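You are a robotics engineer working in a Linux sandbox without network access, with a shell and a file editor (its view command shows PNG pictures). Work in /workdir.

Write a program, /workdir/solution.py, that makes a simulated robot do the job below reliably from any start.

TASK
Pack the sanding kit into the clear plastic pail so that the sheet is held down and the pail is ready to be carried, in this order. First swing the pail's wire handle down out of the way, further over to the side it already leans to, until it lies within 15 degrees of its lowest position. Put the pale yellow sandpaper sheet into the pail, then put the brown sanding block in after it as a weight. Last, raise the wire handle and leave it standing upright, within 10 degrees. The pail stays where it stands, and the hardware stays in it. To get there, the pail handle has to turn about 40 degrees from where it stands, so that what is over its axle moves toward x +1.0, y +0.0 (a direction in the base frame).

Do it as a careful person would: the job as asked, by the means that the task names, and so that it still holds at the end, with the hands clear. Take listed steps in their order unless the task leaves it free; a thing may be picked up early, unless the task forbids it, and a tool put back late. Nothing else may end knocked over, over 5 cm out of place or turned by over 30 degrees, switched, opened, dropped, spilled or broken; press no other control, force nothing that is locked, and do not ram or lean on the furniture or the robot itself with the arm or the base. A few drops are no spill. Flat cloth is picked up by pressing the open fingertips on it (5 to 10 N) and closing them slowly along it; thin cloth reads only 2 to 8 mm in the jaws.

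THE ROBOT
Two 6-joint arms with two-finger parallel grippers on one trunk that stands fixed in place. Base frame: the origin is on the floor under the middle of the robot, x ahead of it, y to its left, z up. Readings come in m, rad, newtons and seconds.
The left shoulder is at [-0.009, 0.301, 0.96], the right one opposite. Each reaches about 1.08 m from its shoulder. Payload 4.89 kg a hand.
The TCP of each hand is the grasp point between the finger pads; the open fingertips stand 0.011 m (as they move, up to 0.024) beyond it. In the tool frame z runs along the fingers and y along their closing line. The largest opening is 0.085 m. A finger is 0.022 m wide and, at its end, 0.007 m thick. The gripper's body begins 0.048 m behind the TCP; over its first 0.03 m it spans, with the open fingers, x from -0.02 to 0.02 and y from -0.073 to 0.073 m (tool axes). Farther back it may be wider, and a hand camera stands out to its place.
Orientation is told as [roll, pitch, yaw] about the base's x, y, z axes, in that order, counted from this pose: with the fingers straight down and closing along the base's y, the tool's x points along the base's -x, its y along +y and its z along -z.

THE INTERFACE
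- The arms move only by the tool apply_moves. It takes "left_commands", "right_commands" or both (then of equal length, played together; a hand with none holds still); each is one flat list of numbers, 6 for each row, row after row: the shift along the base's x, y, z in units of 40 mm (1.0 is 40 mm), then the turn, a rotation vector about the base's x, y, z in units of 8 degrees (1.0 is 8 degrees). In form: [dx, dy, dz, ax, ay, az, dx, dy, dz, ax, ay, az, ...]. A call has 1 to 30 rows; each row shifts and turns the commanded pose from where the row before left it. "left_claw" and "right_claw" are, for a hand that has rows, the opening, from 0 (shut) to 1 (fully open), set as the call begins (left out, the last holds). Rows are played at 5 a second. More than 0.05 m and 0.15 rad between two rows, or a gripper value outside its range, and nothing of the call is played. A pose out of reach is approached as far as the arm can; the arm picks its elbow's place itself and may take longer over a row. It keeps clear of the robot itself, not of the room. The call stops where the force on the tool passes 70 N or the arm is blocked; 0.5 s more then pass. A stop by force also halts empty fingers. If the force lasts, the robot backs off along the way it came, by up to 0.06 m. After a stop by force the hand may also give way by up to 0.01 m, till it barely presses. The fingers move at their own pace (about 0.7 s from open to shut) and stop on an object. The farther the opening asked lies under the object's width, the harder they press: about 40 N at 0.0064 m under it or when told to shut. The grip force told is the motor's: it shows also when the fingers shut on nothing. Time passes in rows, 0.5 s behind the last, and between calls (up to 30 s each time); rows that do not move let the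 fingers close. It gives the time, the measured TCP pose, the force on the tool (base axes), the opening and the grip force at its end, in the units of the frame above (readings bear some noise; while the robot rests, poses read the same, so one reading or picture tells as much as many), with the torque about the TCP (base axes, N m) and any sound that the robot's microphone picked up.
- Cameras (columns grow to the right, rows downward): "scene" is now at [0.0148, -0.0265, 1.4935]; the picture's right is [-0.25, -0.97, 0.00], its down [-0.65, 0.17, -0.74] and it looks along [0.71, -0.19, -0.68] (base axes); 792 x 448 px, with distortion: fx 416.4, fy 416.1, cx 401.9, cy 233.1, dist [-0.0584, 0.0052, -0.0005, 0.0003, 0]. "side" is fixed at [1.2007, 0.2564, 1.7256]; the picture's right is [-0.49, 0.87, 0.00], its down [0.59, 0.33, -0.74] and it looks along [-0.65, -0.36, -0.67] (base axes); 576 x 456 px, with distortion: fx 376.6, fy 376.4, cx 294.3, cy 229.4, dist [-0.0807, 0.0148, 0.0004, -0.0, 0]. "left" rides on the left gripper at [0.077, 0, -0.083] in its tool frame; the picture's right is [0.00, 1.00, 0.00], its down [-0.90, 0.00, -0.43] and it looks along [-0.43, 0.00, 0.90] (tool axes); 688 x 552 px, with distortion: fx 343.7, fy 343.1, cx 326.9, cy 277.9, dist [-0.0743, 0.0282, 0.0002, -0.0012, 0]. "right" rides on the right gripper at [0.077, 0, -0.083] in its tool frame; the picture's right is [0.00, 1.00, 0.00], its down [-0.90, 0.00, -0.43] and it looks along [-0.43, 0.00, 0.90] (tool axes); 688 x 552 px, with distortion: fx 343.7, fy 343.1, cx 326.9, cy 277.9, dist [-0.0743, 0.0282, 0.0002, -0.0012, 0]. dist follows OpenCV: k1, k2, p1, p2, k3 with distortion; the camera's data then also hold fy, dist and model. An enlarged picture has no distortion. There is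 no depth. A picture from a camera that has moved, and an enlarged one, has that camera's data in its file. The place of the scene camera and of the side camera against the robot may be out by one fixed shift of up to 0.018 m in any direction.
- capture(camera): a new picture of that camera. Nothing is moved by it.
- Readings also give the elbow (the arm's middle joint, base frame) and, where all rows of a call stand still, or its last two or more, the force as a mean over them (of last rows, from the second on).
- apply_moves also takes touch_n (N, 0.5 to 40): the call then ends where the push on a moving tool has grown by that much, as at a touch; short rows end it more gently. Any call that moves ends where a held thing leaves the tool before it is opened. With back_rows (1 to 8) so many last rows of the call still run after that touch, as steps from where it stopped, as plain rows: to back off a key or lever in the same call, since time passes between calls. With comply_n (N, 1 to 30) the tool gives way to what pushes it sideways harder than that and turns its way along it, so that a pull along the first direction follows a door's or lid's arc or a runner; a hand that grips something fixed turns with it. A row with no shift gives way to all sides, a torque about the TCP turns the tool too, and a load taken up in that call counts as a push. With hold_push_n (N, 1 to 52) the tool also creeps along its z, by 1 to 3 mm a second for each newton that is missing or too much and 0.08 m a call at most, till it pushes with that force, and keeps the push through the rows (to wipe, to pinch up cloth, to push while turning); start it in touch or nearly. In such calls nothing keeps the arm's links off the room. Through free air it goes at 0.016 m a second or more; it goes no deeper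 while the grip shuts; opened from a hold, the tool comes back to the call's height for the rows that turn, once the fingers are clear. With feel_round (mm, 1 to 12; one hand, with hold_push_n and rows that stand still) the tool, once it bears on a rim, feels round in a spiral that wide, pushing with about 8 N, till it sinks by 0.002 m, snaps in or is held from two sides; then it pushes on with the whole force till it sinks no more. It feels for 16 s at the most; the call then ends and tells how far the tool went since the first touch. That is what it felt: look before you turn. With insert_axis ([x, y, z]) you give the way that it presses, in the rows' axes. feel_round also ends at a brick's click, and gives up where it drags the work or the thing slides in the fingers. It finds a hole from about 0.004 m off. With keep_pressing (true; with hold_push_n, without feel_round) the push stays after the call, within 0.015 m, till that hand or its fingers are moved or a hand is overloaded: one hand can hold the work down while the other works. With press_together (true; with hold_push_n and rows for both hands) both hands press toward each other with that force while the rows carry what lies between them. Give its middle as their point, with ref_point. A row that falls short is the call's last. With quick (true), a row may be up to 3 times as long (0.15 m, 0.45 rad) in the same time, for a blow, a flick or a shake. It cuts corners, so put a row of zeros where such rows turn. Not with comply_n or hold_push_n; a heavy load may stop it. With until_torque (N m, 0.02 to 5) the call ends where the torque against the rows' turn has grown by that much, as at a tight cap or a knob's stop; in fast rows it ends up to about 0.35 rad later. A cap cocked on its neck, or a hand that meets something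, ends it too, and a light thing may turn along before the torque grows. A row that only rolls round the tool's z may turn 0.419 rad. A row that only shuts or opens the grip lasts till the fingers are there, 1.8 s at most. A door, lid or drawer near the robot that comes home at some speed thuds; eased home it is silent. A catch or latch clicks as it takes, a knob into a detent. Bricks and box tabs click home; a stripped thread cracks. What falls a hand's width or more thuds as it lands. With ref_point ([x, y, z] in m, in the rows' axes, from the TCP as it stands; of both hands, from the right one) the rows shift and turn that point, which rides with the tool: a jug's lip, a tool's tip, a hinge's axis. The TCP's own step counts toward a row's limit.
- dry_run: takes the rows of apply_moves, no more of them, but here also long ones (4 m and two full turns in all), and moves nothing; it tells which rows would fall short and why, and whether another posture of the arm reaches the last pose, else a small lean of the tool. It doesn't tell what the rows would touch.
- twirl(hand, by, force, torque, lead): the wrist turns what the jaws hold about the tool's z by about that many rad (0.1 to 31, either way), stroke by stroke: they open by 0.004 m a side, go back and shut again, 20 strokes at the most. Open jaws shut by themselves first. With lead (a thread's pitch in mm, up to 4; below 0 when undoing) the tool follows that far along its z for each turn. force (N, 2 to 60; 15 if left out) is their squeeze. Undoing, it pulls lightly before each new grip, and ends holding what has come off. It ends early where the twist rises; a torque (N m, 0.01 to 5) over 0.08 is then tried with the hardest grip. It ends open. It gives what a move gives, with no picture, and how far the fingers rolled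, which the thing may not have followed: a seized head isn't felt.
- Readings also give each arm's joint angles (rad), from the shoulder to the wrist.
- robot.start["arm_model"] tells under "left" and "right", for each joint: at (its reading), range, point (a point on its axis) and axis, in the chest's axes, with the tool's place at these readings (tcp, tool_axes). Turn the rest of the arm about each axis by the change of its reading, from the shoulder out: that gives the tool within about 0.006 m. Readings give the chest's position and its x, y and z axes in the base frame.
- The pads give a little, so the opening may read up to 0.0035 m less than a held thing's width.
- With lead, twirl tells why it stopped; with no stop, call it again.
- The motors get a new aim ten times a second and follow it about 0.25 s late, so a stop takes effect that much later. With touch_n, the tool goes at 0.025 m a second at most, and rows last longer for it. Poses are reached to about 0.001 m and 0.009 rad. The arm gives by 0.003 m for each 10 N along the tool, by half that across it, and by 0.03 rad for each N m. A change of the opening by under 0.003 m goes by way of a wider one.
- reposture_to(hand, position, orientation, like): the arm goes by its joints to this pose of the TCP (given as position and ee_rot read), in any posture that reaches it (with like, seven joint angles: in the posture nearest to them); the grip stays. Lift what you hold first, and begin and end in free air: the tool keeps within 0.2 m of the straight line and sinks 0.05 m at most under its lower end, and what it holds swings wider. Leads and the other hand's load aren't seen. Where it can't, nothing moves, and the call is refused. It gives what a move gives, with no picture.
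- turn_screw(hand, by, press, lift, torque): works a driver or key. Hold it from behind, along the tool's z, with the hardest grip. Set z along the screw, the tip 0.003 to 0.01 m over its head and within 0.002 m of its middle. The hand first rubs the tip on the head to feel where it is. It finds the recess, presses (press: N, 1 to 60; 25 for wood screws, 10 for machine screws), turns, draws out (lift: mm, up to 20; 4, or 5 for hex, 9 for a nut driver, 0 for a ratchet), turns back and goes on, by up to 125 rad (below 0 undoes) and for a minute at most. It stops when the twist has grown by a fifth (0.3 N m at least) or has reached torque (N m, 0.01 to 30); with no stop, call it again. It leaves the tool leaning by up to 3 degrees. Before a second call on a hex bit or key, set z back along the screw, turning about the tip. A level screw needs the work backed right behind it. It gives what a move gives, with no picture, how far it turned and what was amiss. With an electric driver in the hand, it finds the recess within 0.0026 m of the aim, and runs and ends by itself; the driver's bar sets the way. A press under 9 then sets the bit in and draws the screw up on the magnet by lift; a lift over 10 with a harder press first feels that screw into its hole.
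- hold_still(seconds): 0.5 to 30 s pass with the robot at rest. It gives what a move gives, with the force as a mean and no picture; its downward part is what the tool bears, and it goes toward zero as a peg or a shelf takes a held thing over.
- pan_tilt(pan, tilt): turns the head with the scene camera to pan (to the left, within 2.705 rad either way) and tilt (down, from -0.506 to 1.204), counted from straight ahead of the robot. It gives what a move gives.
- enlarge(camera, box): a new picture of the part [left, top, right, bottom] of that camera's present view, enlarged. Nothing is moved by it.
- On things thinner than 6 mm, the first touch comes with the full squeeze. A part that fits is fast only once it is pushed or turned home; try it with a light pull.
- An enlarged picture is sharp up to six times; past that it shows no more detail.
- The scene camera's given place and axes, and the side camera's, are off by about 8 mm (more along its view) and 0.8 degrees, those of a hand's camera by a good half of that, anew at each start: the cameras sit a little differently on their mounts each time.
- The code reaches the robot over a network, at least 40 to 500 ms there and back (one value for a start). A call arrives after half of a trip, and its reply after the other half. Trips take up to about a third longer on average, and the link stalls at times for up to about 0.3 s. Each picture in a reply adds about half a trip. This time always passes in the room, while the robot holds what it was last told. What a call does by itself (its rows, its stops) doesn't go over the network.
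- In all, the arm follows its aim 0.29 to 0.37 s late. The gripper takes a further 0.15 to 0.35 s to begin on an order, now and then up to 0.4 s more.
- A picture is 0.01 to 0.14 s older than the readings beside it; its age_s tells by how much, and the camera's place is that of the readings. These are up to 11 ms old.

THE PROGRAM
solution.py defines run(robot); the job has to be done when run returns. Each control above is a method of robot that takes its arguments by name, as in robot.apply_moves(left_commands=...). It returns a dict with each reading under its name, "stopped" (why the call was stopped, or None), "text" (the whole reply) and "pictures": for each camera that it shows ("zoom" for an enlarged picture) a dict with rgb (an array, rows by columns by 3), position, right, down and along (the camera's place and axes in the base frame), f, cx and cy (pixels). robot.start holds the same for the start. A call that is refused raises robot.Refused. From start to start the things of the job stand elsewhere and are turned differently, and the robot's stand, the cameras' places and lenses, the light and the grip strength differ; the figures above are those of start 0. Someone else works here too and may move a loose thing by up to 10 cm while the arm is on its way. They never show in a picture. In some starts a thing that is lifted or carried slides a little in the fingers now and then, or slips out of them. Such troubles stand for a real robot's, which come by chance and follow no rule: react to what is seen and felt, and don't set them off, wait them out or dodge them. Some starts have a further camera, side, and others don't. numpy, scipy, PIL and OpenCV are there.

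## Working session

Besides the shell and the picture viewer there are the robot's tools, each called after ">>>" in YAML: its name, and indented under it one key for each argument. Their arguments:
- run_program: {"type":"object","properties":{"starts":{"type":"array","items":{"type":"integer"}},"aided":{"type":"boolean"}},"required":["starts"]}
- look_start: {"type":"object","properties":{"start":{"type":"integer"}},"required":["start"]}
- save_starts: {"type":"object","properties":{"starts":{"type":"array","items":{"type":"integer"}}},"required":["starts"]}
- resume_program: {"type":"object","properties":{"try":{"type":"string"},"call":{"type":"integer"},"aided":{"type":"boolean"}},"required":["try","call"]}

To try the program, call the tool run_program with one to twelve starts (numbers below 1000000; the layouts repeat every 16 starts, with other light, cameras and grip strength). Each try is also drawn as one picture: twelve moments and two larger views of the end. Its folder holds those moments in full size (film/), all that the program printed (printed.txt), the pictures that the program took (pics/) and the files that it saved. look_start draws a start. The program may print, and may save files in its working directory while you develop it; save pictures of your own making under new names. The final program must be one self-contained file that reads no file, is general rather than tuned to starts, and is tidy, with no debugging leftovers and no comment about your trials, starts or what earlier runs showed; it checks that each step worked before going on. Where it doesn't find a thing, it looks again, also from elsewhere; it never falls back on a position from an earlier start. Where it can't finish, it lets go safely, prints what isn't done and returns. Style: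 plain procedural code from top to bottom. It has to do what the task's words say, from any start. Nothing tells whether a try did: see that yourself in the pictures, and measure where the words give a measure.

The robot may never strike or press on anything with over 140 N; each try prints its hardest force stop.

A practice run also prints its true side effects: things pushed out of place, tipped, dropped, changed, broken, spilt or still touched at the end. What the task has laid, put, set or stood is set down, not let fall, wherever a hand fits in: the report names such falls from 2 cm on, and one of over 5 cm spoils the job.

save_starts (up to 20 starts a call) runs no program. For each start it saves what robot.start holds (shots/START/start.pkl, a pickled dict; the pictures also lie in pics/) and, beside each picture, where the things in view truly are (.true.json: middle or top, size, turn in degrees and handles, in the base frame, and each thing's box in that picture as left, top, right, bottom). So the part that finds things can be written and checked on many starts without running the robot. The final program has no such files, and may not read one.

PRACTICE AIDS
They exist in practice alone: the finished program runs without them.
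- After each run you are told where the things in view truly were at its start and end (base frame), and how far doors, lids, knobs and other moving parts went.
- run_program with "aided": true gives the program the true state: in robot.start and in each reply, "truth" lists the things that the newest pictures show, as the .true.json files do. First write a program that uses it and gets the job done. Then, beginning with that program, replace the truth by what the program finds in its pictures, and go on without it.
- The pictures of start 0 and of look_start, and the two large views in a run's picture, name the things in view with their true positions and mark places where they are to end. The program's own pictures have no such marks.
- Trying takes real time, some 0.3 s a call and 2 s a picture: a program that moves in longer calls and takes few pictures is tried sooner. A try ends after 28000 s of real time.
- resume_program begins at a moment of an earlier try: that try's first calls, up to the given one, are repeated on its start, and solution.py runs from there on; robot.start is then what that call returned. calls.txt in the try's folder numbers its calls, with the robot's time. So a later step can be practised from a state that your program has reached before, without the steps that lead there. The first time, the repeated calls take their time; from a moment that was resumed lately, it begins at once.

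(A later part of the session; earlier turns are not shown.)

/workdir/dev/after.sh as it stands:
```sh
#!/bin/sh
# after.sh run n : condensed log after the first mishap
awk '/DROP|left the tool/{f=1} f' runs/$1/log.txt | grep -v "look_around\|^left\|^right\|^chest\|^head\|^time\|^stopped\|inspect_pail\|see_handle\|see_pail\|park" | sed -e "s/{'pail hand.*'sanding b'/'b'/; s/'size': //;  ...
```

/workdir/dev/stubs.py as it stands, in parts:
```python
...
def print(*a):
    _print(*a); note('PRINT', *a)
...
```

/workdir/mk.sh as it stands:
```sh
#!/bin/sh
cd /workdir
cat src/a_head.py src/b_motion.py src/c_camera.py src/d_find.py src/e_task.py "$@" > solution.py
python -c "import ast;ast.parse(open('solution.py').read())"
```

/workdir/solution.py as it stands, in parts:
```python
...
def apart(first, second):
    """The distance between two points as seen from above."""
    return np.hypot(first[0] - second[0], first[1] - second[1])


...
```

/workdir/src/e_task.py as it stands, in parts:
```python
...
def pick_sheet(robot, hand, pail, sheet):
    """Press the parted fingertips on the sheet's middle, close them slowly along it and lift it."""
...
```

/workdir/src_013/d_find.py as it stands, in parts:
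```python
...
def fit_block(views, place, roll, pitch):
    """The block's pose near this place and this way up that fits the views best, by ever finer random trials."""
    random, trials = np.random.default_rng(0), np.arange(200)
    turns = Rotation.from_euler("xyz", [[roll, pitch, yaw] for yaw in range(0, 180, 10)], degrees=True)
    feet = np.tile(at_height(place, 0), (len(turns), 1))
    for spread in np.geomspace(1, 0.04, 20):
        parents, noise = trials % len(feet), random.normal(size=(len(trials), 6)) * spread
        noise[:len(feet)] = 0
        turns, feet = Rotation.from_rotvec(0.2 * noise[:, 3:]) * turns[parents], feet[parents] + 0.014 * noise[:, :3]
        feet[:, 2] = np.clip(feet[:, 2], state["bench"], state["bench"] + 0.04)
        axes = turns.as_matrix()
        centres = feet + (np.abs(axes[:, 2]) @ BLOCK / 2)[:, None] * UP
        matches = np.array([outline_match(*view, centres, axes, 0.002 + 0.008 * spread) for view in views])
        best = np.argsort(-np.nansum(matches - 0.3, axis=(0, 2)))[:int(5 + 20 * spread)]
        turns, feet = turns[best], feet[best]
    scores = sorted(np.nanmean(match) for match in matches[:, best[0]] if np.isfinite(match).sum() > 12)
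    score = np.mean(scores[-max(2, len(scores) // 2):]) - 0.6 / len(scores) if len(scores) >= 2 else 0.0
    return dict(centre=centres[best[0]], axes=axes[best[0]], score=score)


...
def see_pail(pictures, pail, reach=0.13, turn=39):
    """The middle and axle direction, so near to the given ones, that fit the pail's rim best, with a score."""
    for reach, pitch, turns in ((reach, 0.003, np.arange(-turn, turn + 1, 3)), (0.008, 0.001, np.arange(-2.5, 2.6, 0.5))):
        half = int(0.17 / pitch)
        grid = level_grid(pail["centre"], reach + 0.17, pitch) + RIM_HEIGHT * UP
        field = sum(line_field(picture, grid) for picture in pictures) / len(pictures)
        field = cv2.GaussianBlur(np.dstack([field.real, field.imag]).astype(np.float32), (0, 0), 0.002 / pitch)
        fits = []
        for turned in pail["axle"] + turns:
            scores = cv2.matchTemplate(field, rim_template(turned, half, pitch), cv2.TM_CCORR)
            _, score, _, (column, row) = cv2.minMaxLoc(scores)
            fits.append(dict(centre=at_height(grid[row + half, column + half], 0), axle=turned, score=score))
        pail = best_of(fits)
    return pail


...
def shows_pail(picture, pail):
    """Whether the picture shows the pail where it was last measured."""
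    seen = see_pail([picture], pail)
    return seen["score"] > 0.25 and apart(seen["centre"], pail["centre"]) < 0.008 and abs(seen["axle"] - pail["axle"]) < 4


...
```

>>> run_program:
  starts: [9,13]
  aided: true

```text
start 9: the program ran to its end; ended at 375 s after 165 calls; force stops 0; side effects: none; picture: runs/016_start9/film.png
truly, at the start (base frame, m): pail handle middle [0.592, -0.147, 1.203], turned to 35.0 degrees (shut -80.0, open 80.0); sandpaper sheet middle [0.89, 0.12, 0.9]; clear pail middle [0.52, -0.145, 1.012], turned 88.0 degrees; sanding block middle [0.543, 0.169, 0.915], turned -14.0 degrees
truly, at the end (base frame, m): pail handle middle [0.527, -0.146, 1.226], turned to 0.3 degrees (shut -80.0, open 80.0); sandpaper sheet middle [0.522, -0.129, 0.908]; clear pail middle [0.526, -0.146, 1.012], turned 88.0 degrees; sanding block middle [0.529, -0.125, 0.927], turned 88.0 degrees; impact driver direction switch middle [0.487, -0.685, 0.931], slid to 0.0 (shut -0.005, open 0.005); impact driver chuck middle [0.545, -0.674, 0.93], turned to 0.0 degrees (shut 0.0, open 360.0); impact driver middle [0.468, -0.706, 0.933], turned -22.0 degrees; impact driver trigger middle [0.495, -0.71, 0.932], slid to -0.0 (shut 0.0, open 0.008); water pump pliers middle [0.524, -0.524, 0.908], turned 170.0 degrees; number 2 battery pack middle [0.425, -0.435, 0.925], turned 95.0 degrees; number 1 battery pack middle [0.6, -0.435, 0.925], turned 172.0 degrees
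truly, parts that move: pail handle turns from -80 (shut) to 80 (open) degrees: 35 at the start, 0.2 to 80 on the way, 0.3 at the end; tape measure lock slides from 0 (shut) to 10 (open) mm: 0 at the start, 0 to 0 on the way, 0 at the end; impact driver direction switch slides from -5 (shut) to 5 (open) mm: 0 at the start, 0 to 0 on the way, 0 at the end; impact driver chuck turns from 0 (shut) to 360 (open) degrees: 0 at the start, 0 to 0 on the way, 0 at the end; impact driver trigger slides from 0 (shut) to 8 (open) mm: -0 at the start, -0 to -0 on the way, -0 at the end; cordless drill chuck turns from 0 (shut) to 360 (open) degrees: 0 at the start, 0 to 0 on the way, 0 at the end
Looking again: dev drop.
Looking again: the block has to lie flat first.
The kit is packed and the handle stands upright.

start 13: the program ran to its end; ended at 255 s after 130 calls; force stops 0; side effects: none; picture: runs/016_start13/film.png
truly, at the start (base frame, m): pail handle middle [0.592, -0.197, 1.203], turned to 35.0 degrees (shut -80.0, open 80.0); sandpaper sheet middle [0.89, 0.07, 0.9]; clear pail middle [0.52, -0.195, 1.012], turned 88.0 degrees; sanding block middle [0.444, 0.131, 0.915], turned 110.0 degrees; angle bracket middle [0.488, -0.254, 0.934], turned 110.0 degrees; number 2 battery pack middle [0.425, -0.485, 0.925], turned 95.0 degrees
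truly, at the end (base frame, m): pail handle middle [0.524, -0.194, 1.226], turned to 0.3 degrees (shut -80.0, open 80.0); sandpaper sheet middle [0.52, -0.176, 0.91]; clear pail middle [0.523, -0.194, 1.012], turned 88.0 degrees; sanding block middle [0.525, -0.17, 0.929], turned 89.0 degrees; number 2 battery pack middle [0.425, -0.485, 0.925], turned 95.0 degrees; water pump pliers middle [0.524, -0.574, 0.908], turned 170.0 degrees; number 1 battery pack middle [0.6, -0.485, 0.925], turned 172.0 degrees; impact driver direction switch middle [0.486, -0.736, 0.931], slid to 0.0 (shut -0.005, open 0.005); impact driver chuck middle [0.545, -0.724, 0.93], turned to 0.0 degrees (shut 0.0, open 360.0); impact driver middle [0.468, -0.756, 0.933], turned -22.0 degrees; impact driver trigger middle [0.495, -0.76, 0.932], slid to -0.0 (shut 0.0, open 0.008); number 3 battery pack middle [0.52, -0.395, 0.925], turned -170.0 degrees
truly, parts that move: pail handle turns from -80 (shut) to 80 (open) degrees: 35 at the start, 0.2 to 80 on the way, 0.3 at the end; tape measure lock slides from 0 (shut) to 10 (open) mm: 0 at the start, 0 to 0 on the way, 0 at the end; tape measure hook slides from 0 (shut) to 1000 (open) mm: -0 at the start, -0 to -0 on the way, -0 at the end; impact driver direction switch slides from -5 (shut) to 5 (open) mm: 0 at the start, 0 to 0 on the way, 0 at the end; impact driver chuck turns from 0 (shut) to 360 (open) degrees: 0 at the start, 0 to 0 on the way, 0 at the end; impact driver trigger slides from 0 (shut) to 8 (open) mm: -0 at the start, -0 to -0 on the way, -0 at the end
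Looking again: dev drop.
The kit is packed and the handle stands upright.
```

```bash
cd /workdir && sh dev/after.sh 016_start9 48 | grep -v "look 3\|close_in n"
```

```text
DROP at row 6 of 17 beside at 8
 70 t154.0 l put_in<transfer n6  p[0.5401, 0.1498, 1.1745] r[1.1, 0.0, 24.5] F[0.4, -1.0, -0.7] o0.0631 g34  
 71 t155.7 l put_in<transfer n4 {t_claw: 1.0} p[0.5372, 0.086, 1.2452] r[0.2, 3.2, 48.8] F[-0.2, 0.1, 0.2] o0.0854 g0  
PRINT Looking again: dev drop.
 72 t157.1 l set_opening<let_go n2 {t_claw: 1.0} p[0.537, 0.086, 1.2453] r[0.1, 3.3, 48.7] F[0.0, 0.2, -0.5] o0.0854 g0  
 73 t158.6 l move<transfer n2  p[0.5374, 0.0836, 1.3204] r[0.1, 3.3, 48.6] F[-0.4, 0.4, 0.2] o0.0854 g0  
      find_block None
      find_block {[0.522, 0.198, 0.931], face: 1, tilt: 0.0, yaw: 132.0, score: 0.747}
      find_block {[0.523, 0.198, 0.931], face: 1, tilt: 0.0, yaw: 132.0, score: 0.676}
      shows_block True
100 t222.0 l move<pick_block n1 {t_claw: 0.62} p[0.5227, 0.1985, 0.9958] r[0.1, 0.4, 131.7] F[0.1, 0.1, 0.1] o0.0531 g0  
101 t224.7 l feel<pick_block n9 {ouch_n: 5} p[0.5237, 0.1979, 0.9551] r[0.1, 0.4, 131.7] F[0.1, 0.4, -0.5] o0.0531 g0  
102 t227.0 l set_opening<pick_block n2 {t_claw: 0.21} p[0.5237, 0.1979, 0.9553] r[0.1, 0.4, 131.7] F[-0.1, -1.2, 0.4] o0.0301 g34  
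103 t228.6 l move<carry n3  p[0.5228, 0.1991, 1.0105] r[0.0, -0.2, 132.2] F[0.0, -0.2, -0.4] o0.0301 g34  
PRINT Looking again: the block has to lie flat first.
104 t232.9 l feel<put_back n15 {ouch_n: 4} p[0.5496, 0.2227, 0.9515] r[41.0, 0.6, 132.0] F[-0.5, 0.5, 1.1] o0.0301 g34 TOUCH 
105 t234.6 l set_opening<let_go n2 {t_claw: 0.52} p[0.5495, 0.2227, 0.9515] r[40.9, 0.6, 132.0] F[0.2, 0.2, -0.8] o0.0442 g0  
106 t239.1 l move<let_go n17  p[0.6543, 0.4427, 1.2799] r[33.2, 15.8, 131.8] F[-0.6, 0.1, -0.6] o0.0442 g0  
107 t240.5 l move<transfer n2  p[0.655, 0.4427, 1.3196] r[27.3, 20.8, 131.7] F[0.1, 0.6, 0.5] o0.0442 g0  
      find_block None
      find_block {[0.552, 0.229, 0.917], face: 2, tilt: 1.0, yaw: 134.0, score: 0.761}
    look 50 left close_in<pick_block b: ([0.552, 0.229, 0.915], 134.0)}
    look 51 left close_in<pick_block b: ([0.552, 0.229, 0.915], 134.0)}
    look 52 left close_in<pick_block b: ([0.552, 0.229, 0.915], 134.0)}
      find_block {[0.552, 0.23, 0.918], face: 2, tilt: 3.0, yaw: 134.0, score: 0.612}
    look 53 left close_in<pick_block b: ([0.552, 0.229, 0.915], 134.0)}
      shows_block True
135 t305.5 l move<pick_block n1 {t_claw: 1.0} p[0.5553, 0.2306, 0.9656] r[2.3, -1.5, 134.9] F[-0.2, -0.2, 0.0] o0.0854 g0  
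136 t308.0 l feel<pick_block n8 {ouch_n: 5} p[0.5547, 0.2303, 0.9284] r[3.0, -1.6, 134.3] F[1.0, 0.9, -0.4] o0.0854 g0  
137 t310.0 l set_opening<pick_block n2 {t_claw: 0.59} p[0.5547, 0.2303, 0.9287] r[3.1, -1.6, 134.3] F[0.8, 0.1, 0.2] o0.0628 g34  
138 t311.6 l move<carry n3  p[0.5553, 0.2311, 0.98] r[3.1, -1.6, 134.3] F[0.1, 0.2, 0.2] o0.0628 g34  
139 t315.7 l move<carry n16  p[0.5206, -0.1264, 1.2581] r[-0.1, 15.0, 88.0] F[0.3, 0.2, -1.0] o0.0628 g34  
    look 54 left put_in<put_in b: ([0.521, -0.13, 1.245], 88.0)}
141 t319.9 l move<carry n10  p[0.5253, -0.1251, 1.0621] r[-0.3, 0.1, 88.0] F[0.3, 0.0, -0.8] o0.0628 g34  
142 t326.1 l feel<put_in n28 {ouch_n: 5} p[0.5238, -0.1248, 0.942] r[-0.2, 0.1, 88.0] F[0.5, -1.3, -0.5] o0.0624 g33 TOUCH 
```

```bash
cd /workdir && cp -r src src_016 && ./mk.sh dev/stubs.py && rm -rf runs/00[2-9]_*/look_*.pkl
```

```text
(no output)
```

>>> run_program:
  starts: [32,33,34,35,36,37,38,39,40,42,46,47]
  aided: true

```text
start 32: the program ran to its end; ended at 215 s after 96 calls; force stops 0; side effects: none; picture: runs/017_start32/film.png
truly, at the start (base frame, m): pail handle middle [0.642, -0.247, 1.203], turned to 35.0 degrees (shut -80.0, open 80.0); sandpaper sheet middle [0.94, 0.02, 0.9]; clear pail middle [0.57, -0.245, 1.012], turned 88.0 degrees; sanding block middle [0.635, 0.11, 0.915], turned 176.0 degrees
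truly, at the end (base frame, m): pail handle middle [0.576, -0.244, 1.226], turned to -0.2 degrees (shut -80.0, open 80.0); sandpaper sheet middle [0.584, -0.231, 0.911]; clear pail middle [0.576, -0.244, 1.012], turned 88.0 degrees; sanding block middle [0.583, -0.222, 0.929], turned -92.0 degrees; number 2 battery pack middle [0.475, -0.535, 0.925], turned 95.0 degrees; number 3 battery pack middle [0.57, -0.445, 0.925], turned -170.0 degrees; water pump pliers middle [0.574, -0.624, 0.908], turned 170.0 degrees; number 1 battery pack middle [0.65, -0.535, 0.925], turned 172.0 degrees; impact driver direction switch middle [0.537, -0.785, 0.931], slid to 0.0 (shut -0.005, open 0.005)
truly, parts that move: pail handle turns from -80 (shut) to 80 (open) degrees: 35 at the start, -0.3 to 80 on the way, -0.2 at the end; tape measure lock slides from 0 (shut) to 10 (open) mm: 0 at the start, 0 to 0 on the way, 0 at the end; tape measure hook slides from 0 (shut) to 1000 (open) mm: -0 at the start, -0 to -0 on the way, -0 at the end; impact driver direction switch slides from -5 (shut) to 5 (open) mm: 0 at the start, 0 to 0 on the way, 0 at the end
The kit is packed and the handle stands upright.

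start 33: the program ran to its end; ended at 211 s after 95 calls; force stops 0; side effects: none; picture: runs/017_start33/film.png
truly, at the start (base frame, m): pail handle middle [0.642, -0.247, 1.203], turned to 35.0 degrees (shut -80.0, open 80.0); sandpaper sheet middle [0.94, 0.02, 0.9]; clear pail middle [0.57, -0.245, 1.012], turned 88.0 degrees; sanding block middle [0.625, 0.109, 0.915], turned -72.0 degrees
truly, at the end (base frame, m): pail handle middle [0.58, -0.243, 1.226], turned to 0.8 degrees (shut -80.0, open 80.0); sandpaper sheet middle [0.575, -0.223, 0.911]; clear pail middle [0.578, -0.243, 1.012], turned 88.0 degrees; sanding block middle [0.583, -0.218, 0.928], turned -92.0 degrees; number 2 battery pack middle [0.475, -0.535, 0.925], turned 95.0 degrees; number 3 battery pack middle [0.57, -0.445, 0.925], turned -170.0 degrees; water pump pliers middle [0.574, -0.624, 0.908], turned 170.0 degrees; number 1 battery pack middle [0.65, -0.535, 0.925], turned 172.0 degrees; impact driver direction switch middle [0.537, -0.785, 0.931], slid to 0.0 (shut -0.005, open 0.005)
truly, parts that move: pail handle turns from -80 (shut) to 80 (open) degrees: 35 at the start, 0.8 to 80 on the way, 0.8 at the end; tape measure lock slides from 0 (shut) to 10 (open) mm: 0 at the start, 0 to 0 on the way, 0 at the end; tape measure hook slides from 0 (shut) to 1000 (open) mm: -0 at the start, -0 to -0 on the way, -0 at the end; impact driver direction switch slides from -5 (shut) to 5 (open) mm: 0 at the start, 0 to 0 on the way, 0 at the end
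The kit is packed and the handle stands upright.

start 34: the program ran to its end; ended at 222 s after 95 calls; force stops 0; side effects: none; picture: runs/017_start34/film.png
truly, at the start (base frame, m): pail handle middle [0.592, -0.197, 1.203], turned to 35.0 degrees (shut -80.0, open 80.0); sandpaper sheet middle [0.89, 0.07, 0.9]; clear pail middle [0.52, -0.195, 1.012], turned 88.0 degrees; sanding block middle [0.631, 0.137, 0.915], turned 31.0 degrees; angle bracket middle [0.488, -0.254, 0.934], turned 110.0 degrees; coach bolt middle [0.466, -0.153, 0.916], turned 82.0 degrees; number 3 battery pack middle [0.52, -0.395, 0.925], turned -170.0 degrees
truly, at the end (base frame, m): pail handle middle [0.525, -0.195, 1.226], turned to 1.1 degrees (shut -80.0, open 80.0); sandpaper sheet middle [0.518, -0.176, 0.909]; clear pail middle [0.523, -0.195, 1.012], turned 88.0 degrees; sanding block middle [0.527, -0.174, 0.93], turned 88.0 degrees; number 2 battery pack middle [0.425, -0.485, 0.925], turned 95.0 degrees; water pump pliers middle [0.524, -0.574, 0.908], turned 170.0 degrees; number 1 battery pack middle [0.6, -0.485, 0.925], turned 172.0 degrees; impact driver direction switch middle [0.487, -0.735, 0.931], slid to 0.0 (shut -0.005, open 0.005); impact driver chuck middle [0.545, -0.724, 0.93], turned to 0.0 degrees (shut 0.0, open 360.0); impact driver middle [0.468, -0.756, 0.933], turned -22.0 degrees; impact driver trigger middle [0.495, -0.76, 0.932], slid to -0.0 (shut 0.0, open 0.008); number 3 battery pack middle [0.52, -0.395, 0.925], turned -170.0 degrees
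truly, parts that move: pail handle turns from -80 (shut) to 80 (open) degrees: 35 at the start, 1 to 80 on the way, 1.1 at the end; tape measure lock slides from 0 (shut) to 10 (open) mm: 0 at the start, 0 to 0 on the way, 0 at the end; tape measure hook slides from 0 (shut) to 1000 (open) mm: -0 at the start, -0 to -0 on the way, -0 at the end; impact driver direction switch slides from -5 (shut) to 5 (open) mm: 0 at the start, 0 to 0 on the way, 0 at the end; impact driver chuck turns from 0 (shut) to 360 (open) degrees: 0 at the start, 0 to 0 on the way, 0 at the end; impact driver trigger slides from 0 (shut) to 8 (open) mm: -0 at the start, -0 to -0 on the way, -0 at the end
The kit is packed and the handle stands upright.

start 35: the program ran to its end; ended at 232 s after 94 calls; force stops 0; side effects: none; picture: runs/017_start35/film.png
truly, at the start (base frame, m): pail handle middle [0.592, -0.147, 1.203], turned to 35.0 degrees (shut -80.0, open 80.0); sandpaper sheet middle [0.89, 0.12, 0.9]; clear pail middle [0.52, -0.145, 1.012], turned 88.0 degrees; sanding block middle [0.735, 0.19, 0.915], turned -10.0 degrees
truly, at the end (base frame, m): pail handle middle [0.528, -0.145, 1.226], turned to 0.0 degrees (shut -80.0, open 80.0); sandpaper sheet middle [0.527, -0.126, 0.914]; clear pail middle [0.528, -0.145, 1.012], turned 89.0 degrees; sanding block middle [0.538, -0.126, 0.926], turned 91.0 degrees; impact driver direction switch middle [0.486, -0.686, 0.931], slid to 0.0 (shut -0.005, open 0.005); impact driver chuck middle [0.545, -0.674, 0.93], turned to 0.0 degrees (shut 0.0, open 360.0); impact driver middle [0.468, -0.706, 0.933], turned -22.0 degrees; impact driver trigger middle [0.495, -0.71, 0.932], slid to -0.0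 (shut 0.0, open 0.008); water pump pliers middle [0.524, -0.524, 0.908], turned 170.0 degrees; number 2 battery pack middle [0.425, -0.435, 0.925], turned 95.0 degrees; number 1 battery pack middle [0.6, -0.435, 0.925], turned 172.0 degrees
truly, parts that move: pail handle turns from -80 (shut) to 80 (open) degrees: 35 at the start, -0 to 80 on the way, 0 at the end; tape measure lock slides from 0 (shut) to 10 (open) mm: 0 at the start, 0 to 0 on the way, 0 at the end; tape measure hook slides from 0 (shut) to 1000 (open) mm: -0 at the start, -0 to -0 on the way, -0 at the end; impact driver direction switch slides from -5 (shut) to 5 (open) mm: 0 at the start, 0 to 0 on the way, 0 at the end; impact driver chuck turns from 0 (shut) to 360 (open) degrees: 0 at the start, 0 to 0 on the way, 0 at the end; impact driver trigger slides from 0 (shut) to 8 (open) mm: -0 at the start, -0 to -0 on the way, -0 at the end; cordless drill chuck turns from 0 (shut) to 360 (open) degrees: 0 at the start, 0 to 0 on the way, 0 at the end
The kit is packed and the handle stands upright.

start 36: the program ran to its end; ended at 190 s after 95 calls; force stops 0; side effects: none; picture: runs/017_start36/film.png
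truly, at the start (base frame, m): pail handle middle [0.592, -0.197, 1.203], turned to 35.0 degrees (shut -80.0, open 80.0); sandpaper sheet middle [0.89, 0.07, 0.9]; clear pail middle [0.52, -0.195, 1.012], turned 88.0 degrees; sanding block middle [0.591, 0.186, 0.915], turned -17.0 degrees; coach bolt middle [0.466, -0.153, 0.916], turned 82.0 degrees
truly, at the end (base frame, m): pail handle middle [0.524, -0.195, 1.226], turned to 0.6 degrees (shut -80.0, open 80.0); sandpaper sheet middle [0.527, -0.182, 0.912]; clear pail middle [0.523, -0.195, 1.012], turned 88.0 degrees; sanding block middle [0.52, -0.181, 0.93], turned 88.0 degrees; number 2 battery pack middle [0.425, -0.485, 0.925], turned 95.0 degrees; water pump pliers middle [0.524, -0.574, 0.908], turned 170.0 degrees; number 1 battery pack middle [0.6, -0.485, 0.925], turned 172.0 degrees; impact driver direction switch middle [0.487, -0.735, 0.931], slid to 0.0 (shut -0.005, open 0.005); impact driver chuck middle [0.545, -0.724, 0.93], turned to 0.0 degrees (shut 0.0, open 360.0); impact driver middle [0.468, -0.756, 0.933], turned -22.0 degrees; impact driver trigger middle [0.495, -0.76, 0.932], slid to -0.0 (shut 0.0, open 0.008); number 3 battery pack middle [0.52, -0.395, 0.925], turned -170.0 degrees
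truly, parts that move: pail handle turns from -80 (shut) to 80 (open) degrees: 35 at the start, 0.6 to 80 on the way, 0.6 at the end; tape measure lock slides from 0 (shut) to 10 (open) mm: 0 at the start, 0 to 0 on the way, 0 at the end; tape measure hook slides from 0 (shut) to 1000 (open) mm: -0 at the start, -0 to -0 on the way, -0 at the end; impact driver direction switch slides from -5 (shut) to 5 (open) mm: 0 at the start, 0 to 0 on the way, 0 at the end; impact driver chuck turns from 0 (shut) to 360 (open) degrees: 0 at the start, 0 to 0 on the way, 0 at the end; impact driver trigger slides from 0 (shut) to 8 (open) mm: -0 at the start, -0 to -0 on the way, -0 at the end
The kit is packed and the handle stands upright.

start 37: the program ran to its end; ended at 186 s after 96 calls; force stops 0; side effects: none; picture: runs/017_start37/film.png
truly, at the start (base frame, m): pail handle middle [0.592, -0.197, 1.203], turned to 35.0 degrees (shut -80.0, open 80.0); sandpaper sheet middle [0.89, 0.07, 0.9]; clear pail middle [0.52, -0.195, 1.012], turned 88.0 degrees; sanding block middle [0.617, 0.167, 0.915], turned 78.0 degrees; coach bolt middle [0.466, -0.153, 0.916], turned 82.0 degrees
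truly, at the end (base frame, m): pail handle middle [0.523, -0.197, 1.226], turned to 0.2 degrees (shut -80.0, open 80.0); sandpaper sheet middle [0.518, -0.177, 0.912]; clear pail middle [0.523, -0.197, 1.012], turned 87.0 degrees; sanding block middle [0.527, -0.174, 0.926], turned 88.0 degrees; number 2 battery pack middle [0.425, -0.485, 0.925], turned 95.0 degrees; water pump pliers middle [0.524, -0.574, 0.908], turned 170.0 degrees; number 1 battery pack middle [0.6, -0.485, 0.925], turned 172.0 degrees; impact driver direction switch middle [0.487, -0.735, 0.931], slid to 0.0 (shut -0.005, open 0.005); impact driver chuck middle [0.545, -0.724, 0.93], turned to 0.0 degrees (shut 0.0, open 360.0); impact driver middle [0.468, -0.756, 0.933], turned -22.0 degrees; impact driver trigger middle [0.495, -0.76, 0.932], slid to -0.0 (shut 0.0, open 0.008); number 3 battery pack middle [0.52, -0.395, 0.925], turned -170.0 degrees
truly, parts that move: pail handle turns from -80 (shut) to 80 (open) degrees: 35 at the start, 0.2 to 80 on the way, 0.2 at the end; tape measure lock slides from 0 (shut) to 10 (open) mm: 0 at the start, 0 to 0 on the way, 0 at the end; tape measure hook slides from 0 (shut) to 1000 (open) mm: -0 at the start, -0 to -0 on the way, -0 at the end; impact driver direction switch slides from -5 (shut) to 5 (open) mm: 0 at the start, 0 to 0 on the way, 0 at the end; impact driver chuck turns from 0 (shut) to 360 (open) degrees: 0 at the start, 0 to 0 on the way, 0 at the end; impact driver trigger slides from 0 (shut) to 8 (open) mm: -0 at the start, -0 to -0 on the way, -0 at the end
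The kit is packed and the handle stands upright.

start 38: the program ran to its end; ended at 186 s after 95 calls; force stops 0; side effects: none; picture: runs/017_start38/film.png
truly, at the start (base frame, m): pail handle middle [0.592, -0.197, 1.203], turned to 35.0 degrees (shut -80.0, open 80.0); sandpaper sheet middle [0.89, 0.07, 0.9]; clear pail middle [0.52, -0.195, 1.012], turned 88.0 degrees; sanding block middle [0.668, 0.128, 0.915], turned -174.0 degrees
truly, at the end (base frame, m): pail handle middle [0.526, -0.195, 1.226], turned to -0.5 degrees (shut -80.0, open 80.0); sandpaper sheet middle [0.518, -0.175, 0.91]; clear pail middle [0.527, -0.195, 1.012], turned 88.0 degrees; sanding block middle [0.526, -0.175, 0.927], turned -92.0 degrees; number 2 battery pack middle [0.425, -0.485, 0.925], turned 95.0 degrees; water pump pliers middle [0.524, -0.574, 0.908], turned 170.0 degrees; number 1 battery pack middle [0.6, -0.485, 0.925], turned 172.0 degrees; impact driver direction switch middle [0.487, -0.735, 0.931], slid to 0.0 (shut -0.005, open 0.005); impact driver chuck middle [0.545, -0.724, 0.93], turned to 0.0 degrees (shut 0.0, open 360.0); impact driver middle [0.468, -0.756, 0.933], turned -22.0 degrees; number 3 battery pack middle [0.52, -0.395, 0.925], turned -170.0 degrees; impact driver trigger middle [0.495, -0.76, 0.932], slid to -0.0 (shut 0.0, open 0.008)
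truly, parts that move: pail handle turns from -80 (shut) to 80 (open) degrees: 35 at the start, -0.5 to 80 on the way, -0.5 at the end; tape measure lock slides from 0 (shut) to 10 (open) mm: 0 at the start, 0 to 0 on the way, 0 at the end; impact driver direction switch slides from -5 (shut) to 5 (open) mm: 0 at the start, 0 to 0 on the way, 0 at the end; impact driver chuck turns from 0 (shut) to 360 (open) degrees: 0 at the start, 0 to 0 on the way, 0 at the end; impact driver trigger slides from 0 (shut) to 8 (open) mm: -0 at the start, -0 to -0 on the way, -0 at the end
The kit is packed and the handle stands upright.

start 39: the program ran to its end; ended at 192 s after 95 calls; force stops 0; side effects: none; picture: runs/017_start39/film.png
truly, at the start (base frame, m): pail handle middle [0.642, -0.247, 1.203], turned to 35.0 degrees (shut -80.0, open 80.0); sandpaper sheet middle [0.94, 0.02, 0.9]; clear pail middle [0.57, -0.245, 1.012], turned 88.0 degrees; sanding block middle [0.71, 0.127, 0.915], turned -24.0 degrees
truly, at the end (base frame, m): pail handle middle [0.579, -0.244, 1.226], turned to -0.4 degrees (shut -80.0, open 80.0); sandpaper sheet middle [0.586, -0.214, 0.912]; clear pail middle [0.579, -0.245, 1.012], turned 87.0 degrees; sanding block middle [0.594, -0.216, 0.928], turned 88.0 degrees; number 2 battery pack middle [0.475, -0.535, 0.925], turned 95.0 degrees; number 3 battery pack middle [0.57, -0.445, 0.925], turned -170.0 degrees; water pump pliers middle [0.574, -0.624, 0.908], turned 170.0 degrees; number 1 battery pack middle [0.65, -0.535, 0.925], turned 172.0 degrees; impact driver direction switch middle [0.536, -0.786, 0.931], slid to 0.0 (shut -0.005, open 0.005)
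truly, parts that move: pail handle turns from -80 (shut) to 80 (open) degrees: 35 at the start, -0.4 to 80 on the way, -0.4 at the end; tape measure lock slides from 0 (shut) to 10 (open) mm: 0 at the start, 0 to 0 on the way, 0 at the end; tape measure hook slides from 0 (shut) to 1000 (open) mm: -0 at the start, -0 to -0 on the way, -0 at the end; impact driver direction switch slides from -5 (shut) to 5 (open) mm: 0 at the start, 0 to 0 on the way, 0 at the end
The kit is packed and the handle stands upright.

start 40: the program ran to its end; ended at 188 s after 95 calls; force stops 0; side effects: none; picture: runs/017_start40/film.png
truly, at the start (base frame, m): pail handle middle [0.592, -0.197, 1.203], turned to 35.0 degrees (shut -80.0, open 80.0); sandpaper sheet middle [0.89, 0.07, 0.9]; clear pail middle [0.52, -0.195, 1.012], turned 88.0 degrees; sanding block middle [0.603, 0.218, 0.915], turned -142.0 degrees; coach bolt middle [0.466, -0.153, 0.916], turned 82.0 degrees
truly, at the end (base frame, m): pail handle middle [0.521, -0.194, 1.226], turned to -0.3 degrees (shut -80.0, open 80.0); sandpaper sheet middle [0.521, -0.173, 0.912]; clear pail middle [0.521, -0.194, 1.012], turned 88.0 degrees; sanding block middle [0.523, -0.172, 0.931], turned -94.0 degrees; number 2 battery pack middle [0.425, -0.485, 0.925], turned 95.0 degrees; water pump pliers middle [0.524, -0.574, 0.908], turned 170.0 degrees; number 1 battery pack middle [0.6, -0.485, 0.925], turned 172.0 degrees; impact driver direction switch middle [0.487, -0.735, 0.931], slid to 0.0 (shut -0.005, open 0.005); impact driver chuck middle [0.545, -0.724, 0.93], turned to 0.0 degrees (shut 0.0, open 360.0); impact driver middle [0.468, -0.756, 0.933], turned -22.0 degrees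; impact driver trigger middle [0.495, -0.76, 0.932], slid to -0.0 (shut 0.0, open 0.008); number 3 battery pack middle [0.52, -0.395, 0.925], turned -170.0 degrees
truly, parts that move: pail handle turns from -80 (shut) to 80 (open) degrees: 35 at the start, -0.3 to 80 on the way, -0.3 at the end; tape measure lock slides from 0 (shut) to 10 (open) mm: 0 at the start, 0 to 0 on the way, 0 at the end; tape measure hook slides from 0 (shut) to 1000 (open) mm: -0 at the start, -0 to -0 on the way, -0 at the end; impact driver direction switch slides from -5 (shut) to 5 (open) mm: 0 at the start, 0 to 0 on the way, 0 at the end; impact driver chuck turns from 0 (shut) to 360 (open) degrees: 0 at the start, 0 to 0 on the way, 0 at the end; impact driver trigger slides from 0 (shut) to 8 (open) mm: -0 at the start, -0 to -0 on the way, -0 at the end
The kit is packed and the handle stands upright.

start 42: the program ran to its end; ended at 227 s after 104 calls; force stops 0; side effects: none; picture: runs/017_start42/film.png
truly, at the start (base frame, m): pail handle middle [0.592, -0.147, 1.203], turned to 35.0 degrees (shut -80.0, open 80.0); sandpaper sheet middle [0.89, 0.12, 0.9]; clear pail middle [0.52, -0.145, 1.012], turned 88.0 degrees; sanding block middle [0.399, 0.229, 0.915], turned -157.0 degrees
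truly, at the end (base frame, m): pail handle middle [0.526, -0.145, 1.226], turned to -0.1 degrees (shut -80.0, open 80.0); sandpaper sheet middle [0.52, -0.125, 0.909]; clear pail middle [0.526, -0.145, 1.012], turned 88.0 degrees; sanding block middle [0.521, -0.124, 0.928], turned -92.0 degrees; impact driver direction switch middle [0.486, -0.686, 0.931], slid to 0.0 (shut -0.005, open 0.005); impact driver chuck middle [0.545, -0.674, 0.93], turned to 0.0 degrees (shut 0.0, open 360.0); impact driver middle [0.468, -0.706, 0.933], turned -22.0 degrees; impact driver trigger middle [0.495, -0.71, 0.932], slid to -0.0 (shut 0.0, open 0.008); water pump pliers middle [0.524, -0.524, 0.908], turned 170.0 degrees; number 2 battery pack middle [0.425, -0.435, 0.925], turned 95.0 degrees; number 1 battery pack middle [0.6, -0.435, 0.925], turned 172.0 degrees
truly, parts that move: pail handle turns from -80 (shut) to 80 (open) degrees: 35 at the start, -0.2 to 80 on the way, -0.1 at the end; tape measure lock slides from 0 (shut) to 10 (open) mm: 0 at the start, 0 to 0 on the way, 0 at the end; impact driver direction switch slides from -5 (shut) to 5 (open) mm: 0 at the start, 0 to 0 on the way, 0 at the end; impact driver chuck turns from 0 (shut) to 360 (open) degrees: 0 at the start, 0 to 0 on the way, 0 at the end; impact driver trigger slides from 0 (shut) to 8 (open) mm: -0 at the start, -0 to -0 on the way, -0 at the end
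The kit is packed and the handle stands upright.

start 46: the program ran to its end; ended at 219 s after 95 calls; force stops 0; side effects: none; picture: runs/017_start46/film.png
truly, at the start (base frame, m): pail handle middle [0.592, -0.197, 1.203], turned to 35.0 degrees (shut -80.0, open 80.0); sandpaper sheet middle [0.89, 0.07, 0.9]; clear pail middle [0.52, -0.195, 1.012], turned 88.0 degrees; sanding block middle [0.563, 0.19, 0.915], turned 36.0 degrees; angle bracket middle [0.488, -0.254, 0.934], turned 110.0 degrees; number 2 battery pack middle [0.425, -0.485, 0.925], turned 95.0 degrees
truly, at the end (base frame, m): pail handle middle [0.528, -0.195, 1.226], turned to -1.8 degrees (shut -80.0, open 80.0); sandpaper sheet middle [0.533, -0.179, 0.913]; clear pail middle [0.532, -0.195, 1.012], turned 88.0 degrees; sanding block middle [0.528, -0.178, 0.93], turned 88.0 degrees; number 2 battery pack middle [0.425, -0.485, 0.925], turned 95.0 degrees; water pump pliers middle [0.524, -0.574, 0.908], turned 170.0 degrees; number 1 battery pack middle [0.6, -0.485, 0.925], turned 172.0 degrees; impact driver direction switch middle [0.486, -0.736, 0.931], slid to 0.0 (shut -0.005, open 0.005); impact driver chuck middle [0.545, -0.724, 0.93], turned to 0.0 degrees (shut 0.0, open 360.0); impact driver middle [0.468, -0.756, 0.933], turned -22.0 degrees; impact driver trigger middle [0.495, -0.76, 0.932], slid to -0.0 (shut 0.0, open 0.008); number 3 battery pack middle [0.52, -0.395, 0.925], turned -170.0 degrees
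truly, parts that move: pail handle turns from -80 (shut) to 80 (open) degrees: 35 at the start, -1.8 to 80 on the way, -1.8 at the end; tape measure lock slides from 0 (shut) to 10 (open) mm: 0 at the start, 0 to 0 on the way, 0 at the end; impact driver direction switch slides from -5 (shut) to 5 (open) mm: 0 at the start, 0 to 0 on the way, 0 at the end; impact driver chuck turns from 0 (shut) to 360 (open) degrees: 0 at the start, 0 to 0 on the way, 0 at the end; impact driver trigger slides from 0 (shut) to 8 (open) mm: -0 at the start, -0 to -0 on the way, -0 at the end
The kit is packed and the handle stands upright.

start 47: the program ran to its end; ended at 262 s after 130 calls; force stops 0; side effects: none; picture: runs/017_start47/film.png
truly, at the start (base frame, m): pail handle middle [0.592, -0.147, 1.203], turned to 35.0 degrees (shut -80.0, open 80.0); sandpaper sheet middle [0.89, 0.12, 0.9]; clear pail middle [0.52, -0.145, 1.012], turned 88.0 degrees; sanding block middle [0.659, 0.239, 0.915], turned 138.0 degrees
truly, at the end (base frame, m): pail handle middle [0.527, -0.145, 1.226], turned to 1.1 degrees (shut -80.0, open 80.0); sandpaper sheet middle [0.522, -0.125, 0.912]; clear pail middle [0.525, -0.145, 1.012], turned 88.0 degrees; sanding block middle [0.524, -0.12, 0.929], turned 89.0 degrees; impact driver direction switch middle [0.487, -0.685, 0.931], slid to 0.0 (shut -0.005, open 0.005); impact driver chuck middle [0.545, -0.674, 0.93], turned to 0.0 degrees (shut 0.0, open 360.0); impact driver middle [0.468, -0.706, 0.933], turned -22.0 degrees; impact driver trigger middle [0.495, -0.71, 0.932], slid to -0.0 (shut 0.0, open 0.008); water pump pliers middle [0.524, -0.524, 0.908], turned 170.0 degrees; number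 2 battery pack middle [0.425, -0.435, 0.925], turned 95.0 degrees; number 1 battery pack middle [0.6, -0.435, 0.925], turned 172.0 degrees
truly, parts that move: pail handle turns from -80 (shut) to 80 (open) degrees: 35 at the start, 1.1 to 80 on the way, 1.1 at the end; tape measure lock slides from 0 (shut) to 10 (open) mm: 0 at the start, 0 to 0 on the way, 0 at the end; impact driver direction switch slides from -5 (shut) to 5 (open) mm: 0 at the start, 0 to 0 on the way, 0 at the end; impact driver chuck turns from 0 (shut) to 360 (open) degrees: 0 at the start, 0 to 0 on the way, 0 at the end; impact driver trigger slides from 0 (shut) to 8 (open) mm: -0 at the start, -0 to -0 on the way, -0 at the end
Looking again: the left hand did not arrive: stopped in row 10 (left hand): the held thing left the tool; the commanded pose is now the measured one.
The kit is packed and the handle stands upright.
```

```bash
cd /workdir && python - <<'E'
import re,glob,ast
for f in sorted(glob.glob('runs/017_*/log.txt')):
    t=open(f).read()
    g=lambda n:[round(float(x),2) for x in re.findall(n+r" \{.*?'score': ([\d.]+)",t)]
    F=[(max(abs(float(v)) for v in m.group(2).split(',')),m.group(1)) for m in re.finditer(r' (\w+)<\w+ n\d+ .* F\[(.*?)\]',t)]
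    print(f[9:16],'sheet',g('find_sheet'),'block',g('find_block'),'pail',g('see_pail'),'None',t.count('None'),'False',t.count('False'),'cal',re.findall(r'calibrate .*, (\d+)\)',t),'F',max(F), 'sheet_o', re.findall(r'move<pick_sheet.* o([\d.]+)',t)[-1], 'sounds', len(re.findall('sound',t)))
E
grep -n "shows_block False" -B3 -A3 runs/017_start42/log.txt | cut -c1-260; sh dev/after.sh 017_start47 12
```

```text
start32 sheet [9.12, 5.79, 4.15] block [0.73, 0.67, 0.6] pail [0.32, 0.59, 0.61, 0.34, 0.41, 0.61, 0.59] None 34 False 0 cal ['785', '454'] F (8.5, 'set_opening') sheet_o 0.0019 sounds 0
start33 sheet [9.01, 5.7, 4.16] block [0.8, 0.66, 0.63] pail [0.31, 0.61, 0.62, 0.43, 0.42, 0.62, 0.58] None 34 False 0 cal ['923', '332'] F (8.3, 'set_opening') sheet_o 0.0014 sounds 0
start34 sheet [9.09, 5.69, 4.38] block [0.71, 0.63, 0.61] pail [0.35, 0.59, 0.62, 0.47, 0.47, 0.63, 0.59] None 34 False 0 cal ['1018', '391'] F (8.4, 'set_opening') sheet_o 0.0017 sounds 0
start35 sheet [9.85, 5.73, 3.93] block [0.7, 0.6, 0.59] pail [0.38, 0.6, 0.62, 0.44, 0.45, 0.61, 0.59] None 34 False 0 cal ['817', '378'] F (8.6, 'set_opening') sheet_o 0.0014 sounds 0
start36 sheet [9.33, 5.75, 4.18] block [0.72, 0.65, 0.59] pail [0.33, 0.6, 0.61, 0.42, 0.47, 0.62, 0.59] None 34 False 0 cal ['745', '462'] F (8.3, 'set_opening') sheet_o 0.0020 sounds 0
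start37 sheet [8.34, 5.73, 4.24] block [0.76, 0.66, 0.62] pail [0.36, 0.63, 0.64, 0.47, 0.48, 0.66, 0.61] None 34 False 0 cal ['908', '291'] F (8.1, 'set_opening') sheet_o 0.0022 sounds 0
start38 sheet [9.2, 5.76, 4.85] block [0.73, 0.68, 0.61] pail [0.37, 0.62, 0.65, 0.47, 0.49, 0.65, 0.61] None 34 False 0 cal ['693', '302'] F (7.3, 'set_opening') sheet_o 0.0015 sounds 0
start39 sheet [8.96, 5.68, 4.19] block [0.68, 0.63, 0.58] pail [0.32, 0.65, 0.66, 0.43, 0.44, 0.66, 0.63] None 34 False 0 cal ['721', '231'] F (8.3, 'set_opening') sheet_o 0.0017 sounds 0
start40 sheet [8.97, 5.7, 4.6] block [0.71, 0.61, 0.6] pail [0.34, 0.63, 0.65, 0.48, 0.45, 0.66, 0.62] None 34 False 0 cal ['831', '268'] F (7.9, 'set_opening') sheet_o 0.0016 sounds 0
start42 sheet [9.67, 5.69, 4.62] block [0.66, 0.64, 0.64, 0.62] pail [0.38, 0.63, 0.65, 0.47, 0.44, 0.66, 0.63] None 38 False 1 cal ['947', '430'] F (8.4, 'set_opening') sheet_o 0.0015 sounds 0
start46 sheet [9.23, 5.7, 4.49] block [0.76, 0.61, 0.63] pail [0.32, 0.61, 0.63, 0.48, 0.47, 0.64, 0.59] None 34 False 0 cal ['1002', '496'] F (8.0, 'set_opening') sheet_o 0.0017 sounds 0
start47 sheet [9.1, 5.68, 4.51] block [0.73, 0.63, 0.72, 0.63, 0.6] pail [0.39, 0.61, 0.63, 0.45, 0.6, 0.47, 0.62, 0.6] None 49 False 0 cal ['734', '409'] F (7.0, 'set_opening') sheet_o 0.0017 sounds 0
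78-      find_block {'centre': [0.397, 0.228, 0.917], 'face': 2, 'tilt': 3.0, 'yaw': 23.0, 'score': 0.644}
79- 63 t137.9 l move<close_in n19 {'t_claw': 1.0} p[0.3989, 0.2254, 0.9656] r[2.6, 0.9, 22.7] F[1.0, -0.7, -0.8] o0.0847 g0  
80-    look 25 left close_in<pick_block {'pail hand': ([0.648, -0.149, 1.122], 80.0), 'sandpaper': ([0.521, -0.128, 0.912], None), 'clear pai': ([0.523, -0.145, 1.012], 88.0), 'sanding b': ([0.45, 0.231, 0.915], -156.0)}
81:      shows_block False
82- 65 t141.0 l move<close_in n8  p[0.4071, 0.215, 1.2595] r[2.8, 0.6, 22.6] F[-0.3, 0.6, -0.3] o0.0847 g0  
83- 66 t143.9 l move<close_in n10 {'t_claw': 1.0} p[0.3842, 0.1051, 1.259] r[18.0, 8.2, -29.7] F[0.1, -0.3, -0.3] o0.0847 g0  
84-    look 26 left close_in<pick_block {'pail hand': ([0.648, -0.149, 1.122], 80.0), 'sandpaper': ([0.521, -0.128, 0.912], None), 'clear pai': ([0.523, -0.145, 1.012], 88.0), 'sanding b': ([0.45, 0.231, 0.915], -156.0)}
 70 t140.0 l move<carry n17  p[0.6278, 0.1474, 1.1954] r[0.2, -0.1, 117.8] F[1.2, 0.7, -1.3] o0.0502 g0 stopped in row 10 (left hand): the held thing left the tool; the c
heard: thud
PRINT Looking again: the left hand did not arrive: stopped in row 10 (left hand): the held thing left the tool; the commanded pose is now the measured one.
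 71 t141.6 l set_opening<let_go n2 {t_claw: 0.76} p[0.6264, 0.1475, 1.1974] r[0.0, 0.1, 117.9] F[-0.4, 0.5, 0.0] o0.0644 g0  
 72 t142.9 l move<let_go n3  p[0.6261, 0.1463, 1.2596] r[0.0, 0.1, 117.9] F[0.5, -0.5, -0.5] o0.0644 g0  
 73 t144.0 l move<transfer n2  p[0.6258, 0.1464, 1.3203] r[-0.1, 0.2, 117.9] F[-0.2, 0.9, -0.1] o0.0644 g0  
      find_block None
      find_block {[0.641, 0.197, 0.916], face: 2, tilt: 2.0, yaw: 142.0, score: 0.723}
 92 t183.1 l move<close_in n14 {t_claw: 1.0} p[0.6345, 0.0786, 1.2607] r[17.8, 6.3, -21.0] F[-0.4, 0.4, -0.3] o0.0852 g0  
    look 36 left close_in<pick_block b: ([0.641, 0.196, 0.915], 142.0)}
 94 t185.1 l move<close_in n5 {t_claw: 1.0} p[0.5615, 0.2274, 1.2607] r[-0.1, -14.4, -20.9] F[0.4, 0.1, 0.0] o0.0852 g0  
    look 37 left close_in<pick_block b: ([0.641, 0.196, 0.915], 142.0)}
```

```bash
cd /workdir && python - <<'E'
p='src/d_find.py'; s=open(p).read()
s=s.replace('by ever finer random trials."""','by ever finer random steps."""')
s=s.replace('random, trials = np.random.default_rng(0), np.arange(200)','random, count = np.random.default_rng(0), 200')
s=s.replace('parents, noise = trials % len(feet), random.normal(size=(len(trials), 6)) * spread','parents, noise = np.arange(count) % len(feet), random.normal(size=(count, 6)) * spread')
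s=s.replace('''    for reach, pitch, turns in ((reach, 0.003, np.arange(-turn, turn + 1, 3)), (0.008, 0.001, np.arange(-2.5, 2.6, 0.5))):
''','''    coarse, fine = (reach, 0.003, np.arange(-turn, turn + 1, 3)), (0.008, 0.001, np.arange(-2.5, 2.6, 0.5))
    for reach, pitch, turns in (coarse, fine):
''')
s=s.replace('''    return seen["score"] > 0.25 and apart(seen["centre"], pail["centre"]) < 0.008 and abs(seen["axle"] - pail["axle"]) < 4
''','''    unmoved = apart(seen["centre"], pail["centre"]) < 0.008 and abs(seen["axle"] - pail["axle"]) < 4
    return seen["score"] > 0.25 and unmoved
''')
open(p,'w').write(s)
E
./mk.sh && python - <<'E'
import ast,re,collections
src=open('/workdir/solution.py').read(); t=ast.parse(src)
loads=collections.Counter(n.id for n in ast.walk(t) if isinstance(n,ast.Name) and isinstance(n.ctx,ast.Load))
for n in t.body:
    names=[]
    if isinstance(n,(ast.FunctionDef,ast.ClassDef)): names=[n.name]
    elif isinstance(n,ast.Assign): names=[x.id for x in ast.walk(n.targets[0]) if isinstance(x,ast.Name)]
    elif isinstance(n,(ast.Import,ast.ImportFrom)): names=[a.asname or a.name for a in n.names]
    for x in names:
        if not loads[x]: print('unused',x)
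    if isinstance(n,ast.FunctionDef):
        st={x.id for x in ast.walk(n) if isinstance(x,ast.Name) and isinstance(x.ctx,ast.Store)}|{a.arg for a in n.args.args}
        ld={x.id for x in ast.walk(n) if isinstance(x,ast.Name) and isinstance(x.ctx,ast.Load)}
        if st-ld-{'_'}: print(n.name,'unused locals',st-ld)
L=src.split('\n'); print(len(L),'lines; long:',[(i+1,len(l)) for i,l in enumerate(L) if len(l)>120])
print(re.findall(r'.*(?:open\(|pickle|truth|debug|trial|start \d).*',src))
for i,l in enumerate(L):
    if l.startswith('# ---'): print(i+1,repr(L[i-2]),repr(L[i-1]),l[-35:])
E
```

```text
unused run
907 lines; long: []
[]
47 '' '' ------------------- poses and reach
126 '' '' ---------------------------- moving
197 '        move(robot, hand, reaching(hand, pose_at_height(pose_of(hand), OVER_HANDLE)), np.r_[aside, 0, 0, 0])' '' --------------------------- cameras
306 '' '' -------- finding things in pictures
516 '' '' -------------------- looking around
568 '' '' ----------- the pail and its handle
655 '' '' ------------------------ picking up
776 '' '' ------------------------ putting in
878 '' '' --------------------------- the job
```

```bash
cd /workdir && sed -i '1i\\' src/c_camera.py && head -4 src/c_camera.py && ./mk.sh && sed -n 193,200p solution.py | cut -c1-80 && tail -c 200 solution.py | od -c | tail -3 && cp -r src src_018
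```

```text
# ---------------------------------------------------------------- cameras

    aside = at_height(state["shoulder"][hand] + [0.43, 0.15 * SIDE[hand], 0], OV
    if apart(pose_of(hand), aside) > 0.02:
        move(robot, hand, reaching(hand, pose_at_height(pose_of(hand), OVER_HAND


# ---------------------------------------------------------------- cameras

def camera_axes(picture):
0000260   a   n   d   l   e       s   t   a   n   d   s       u   p   r
0000300   i   g   h   t   .   "   )  \n
0000310
```

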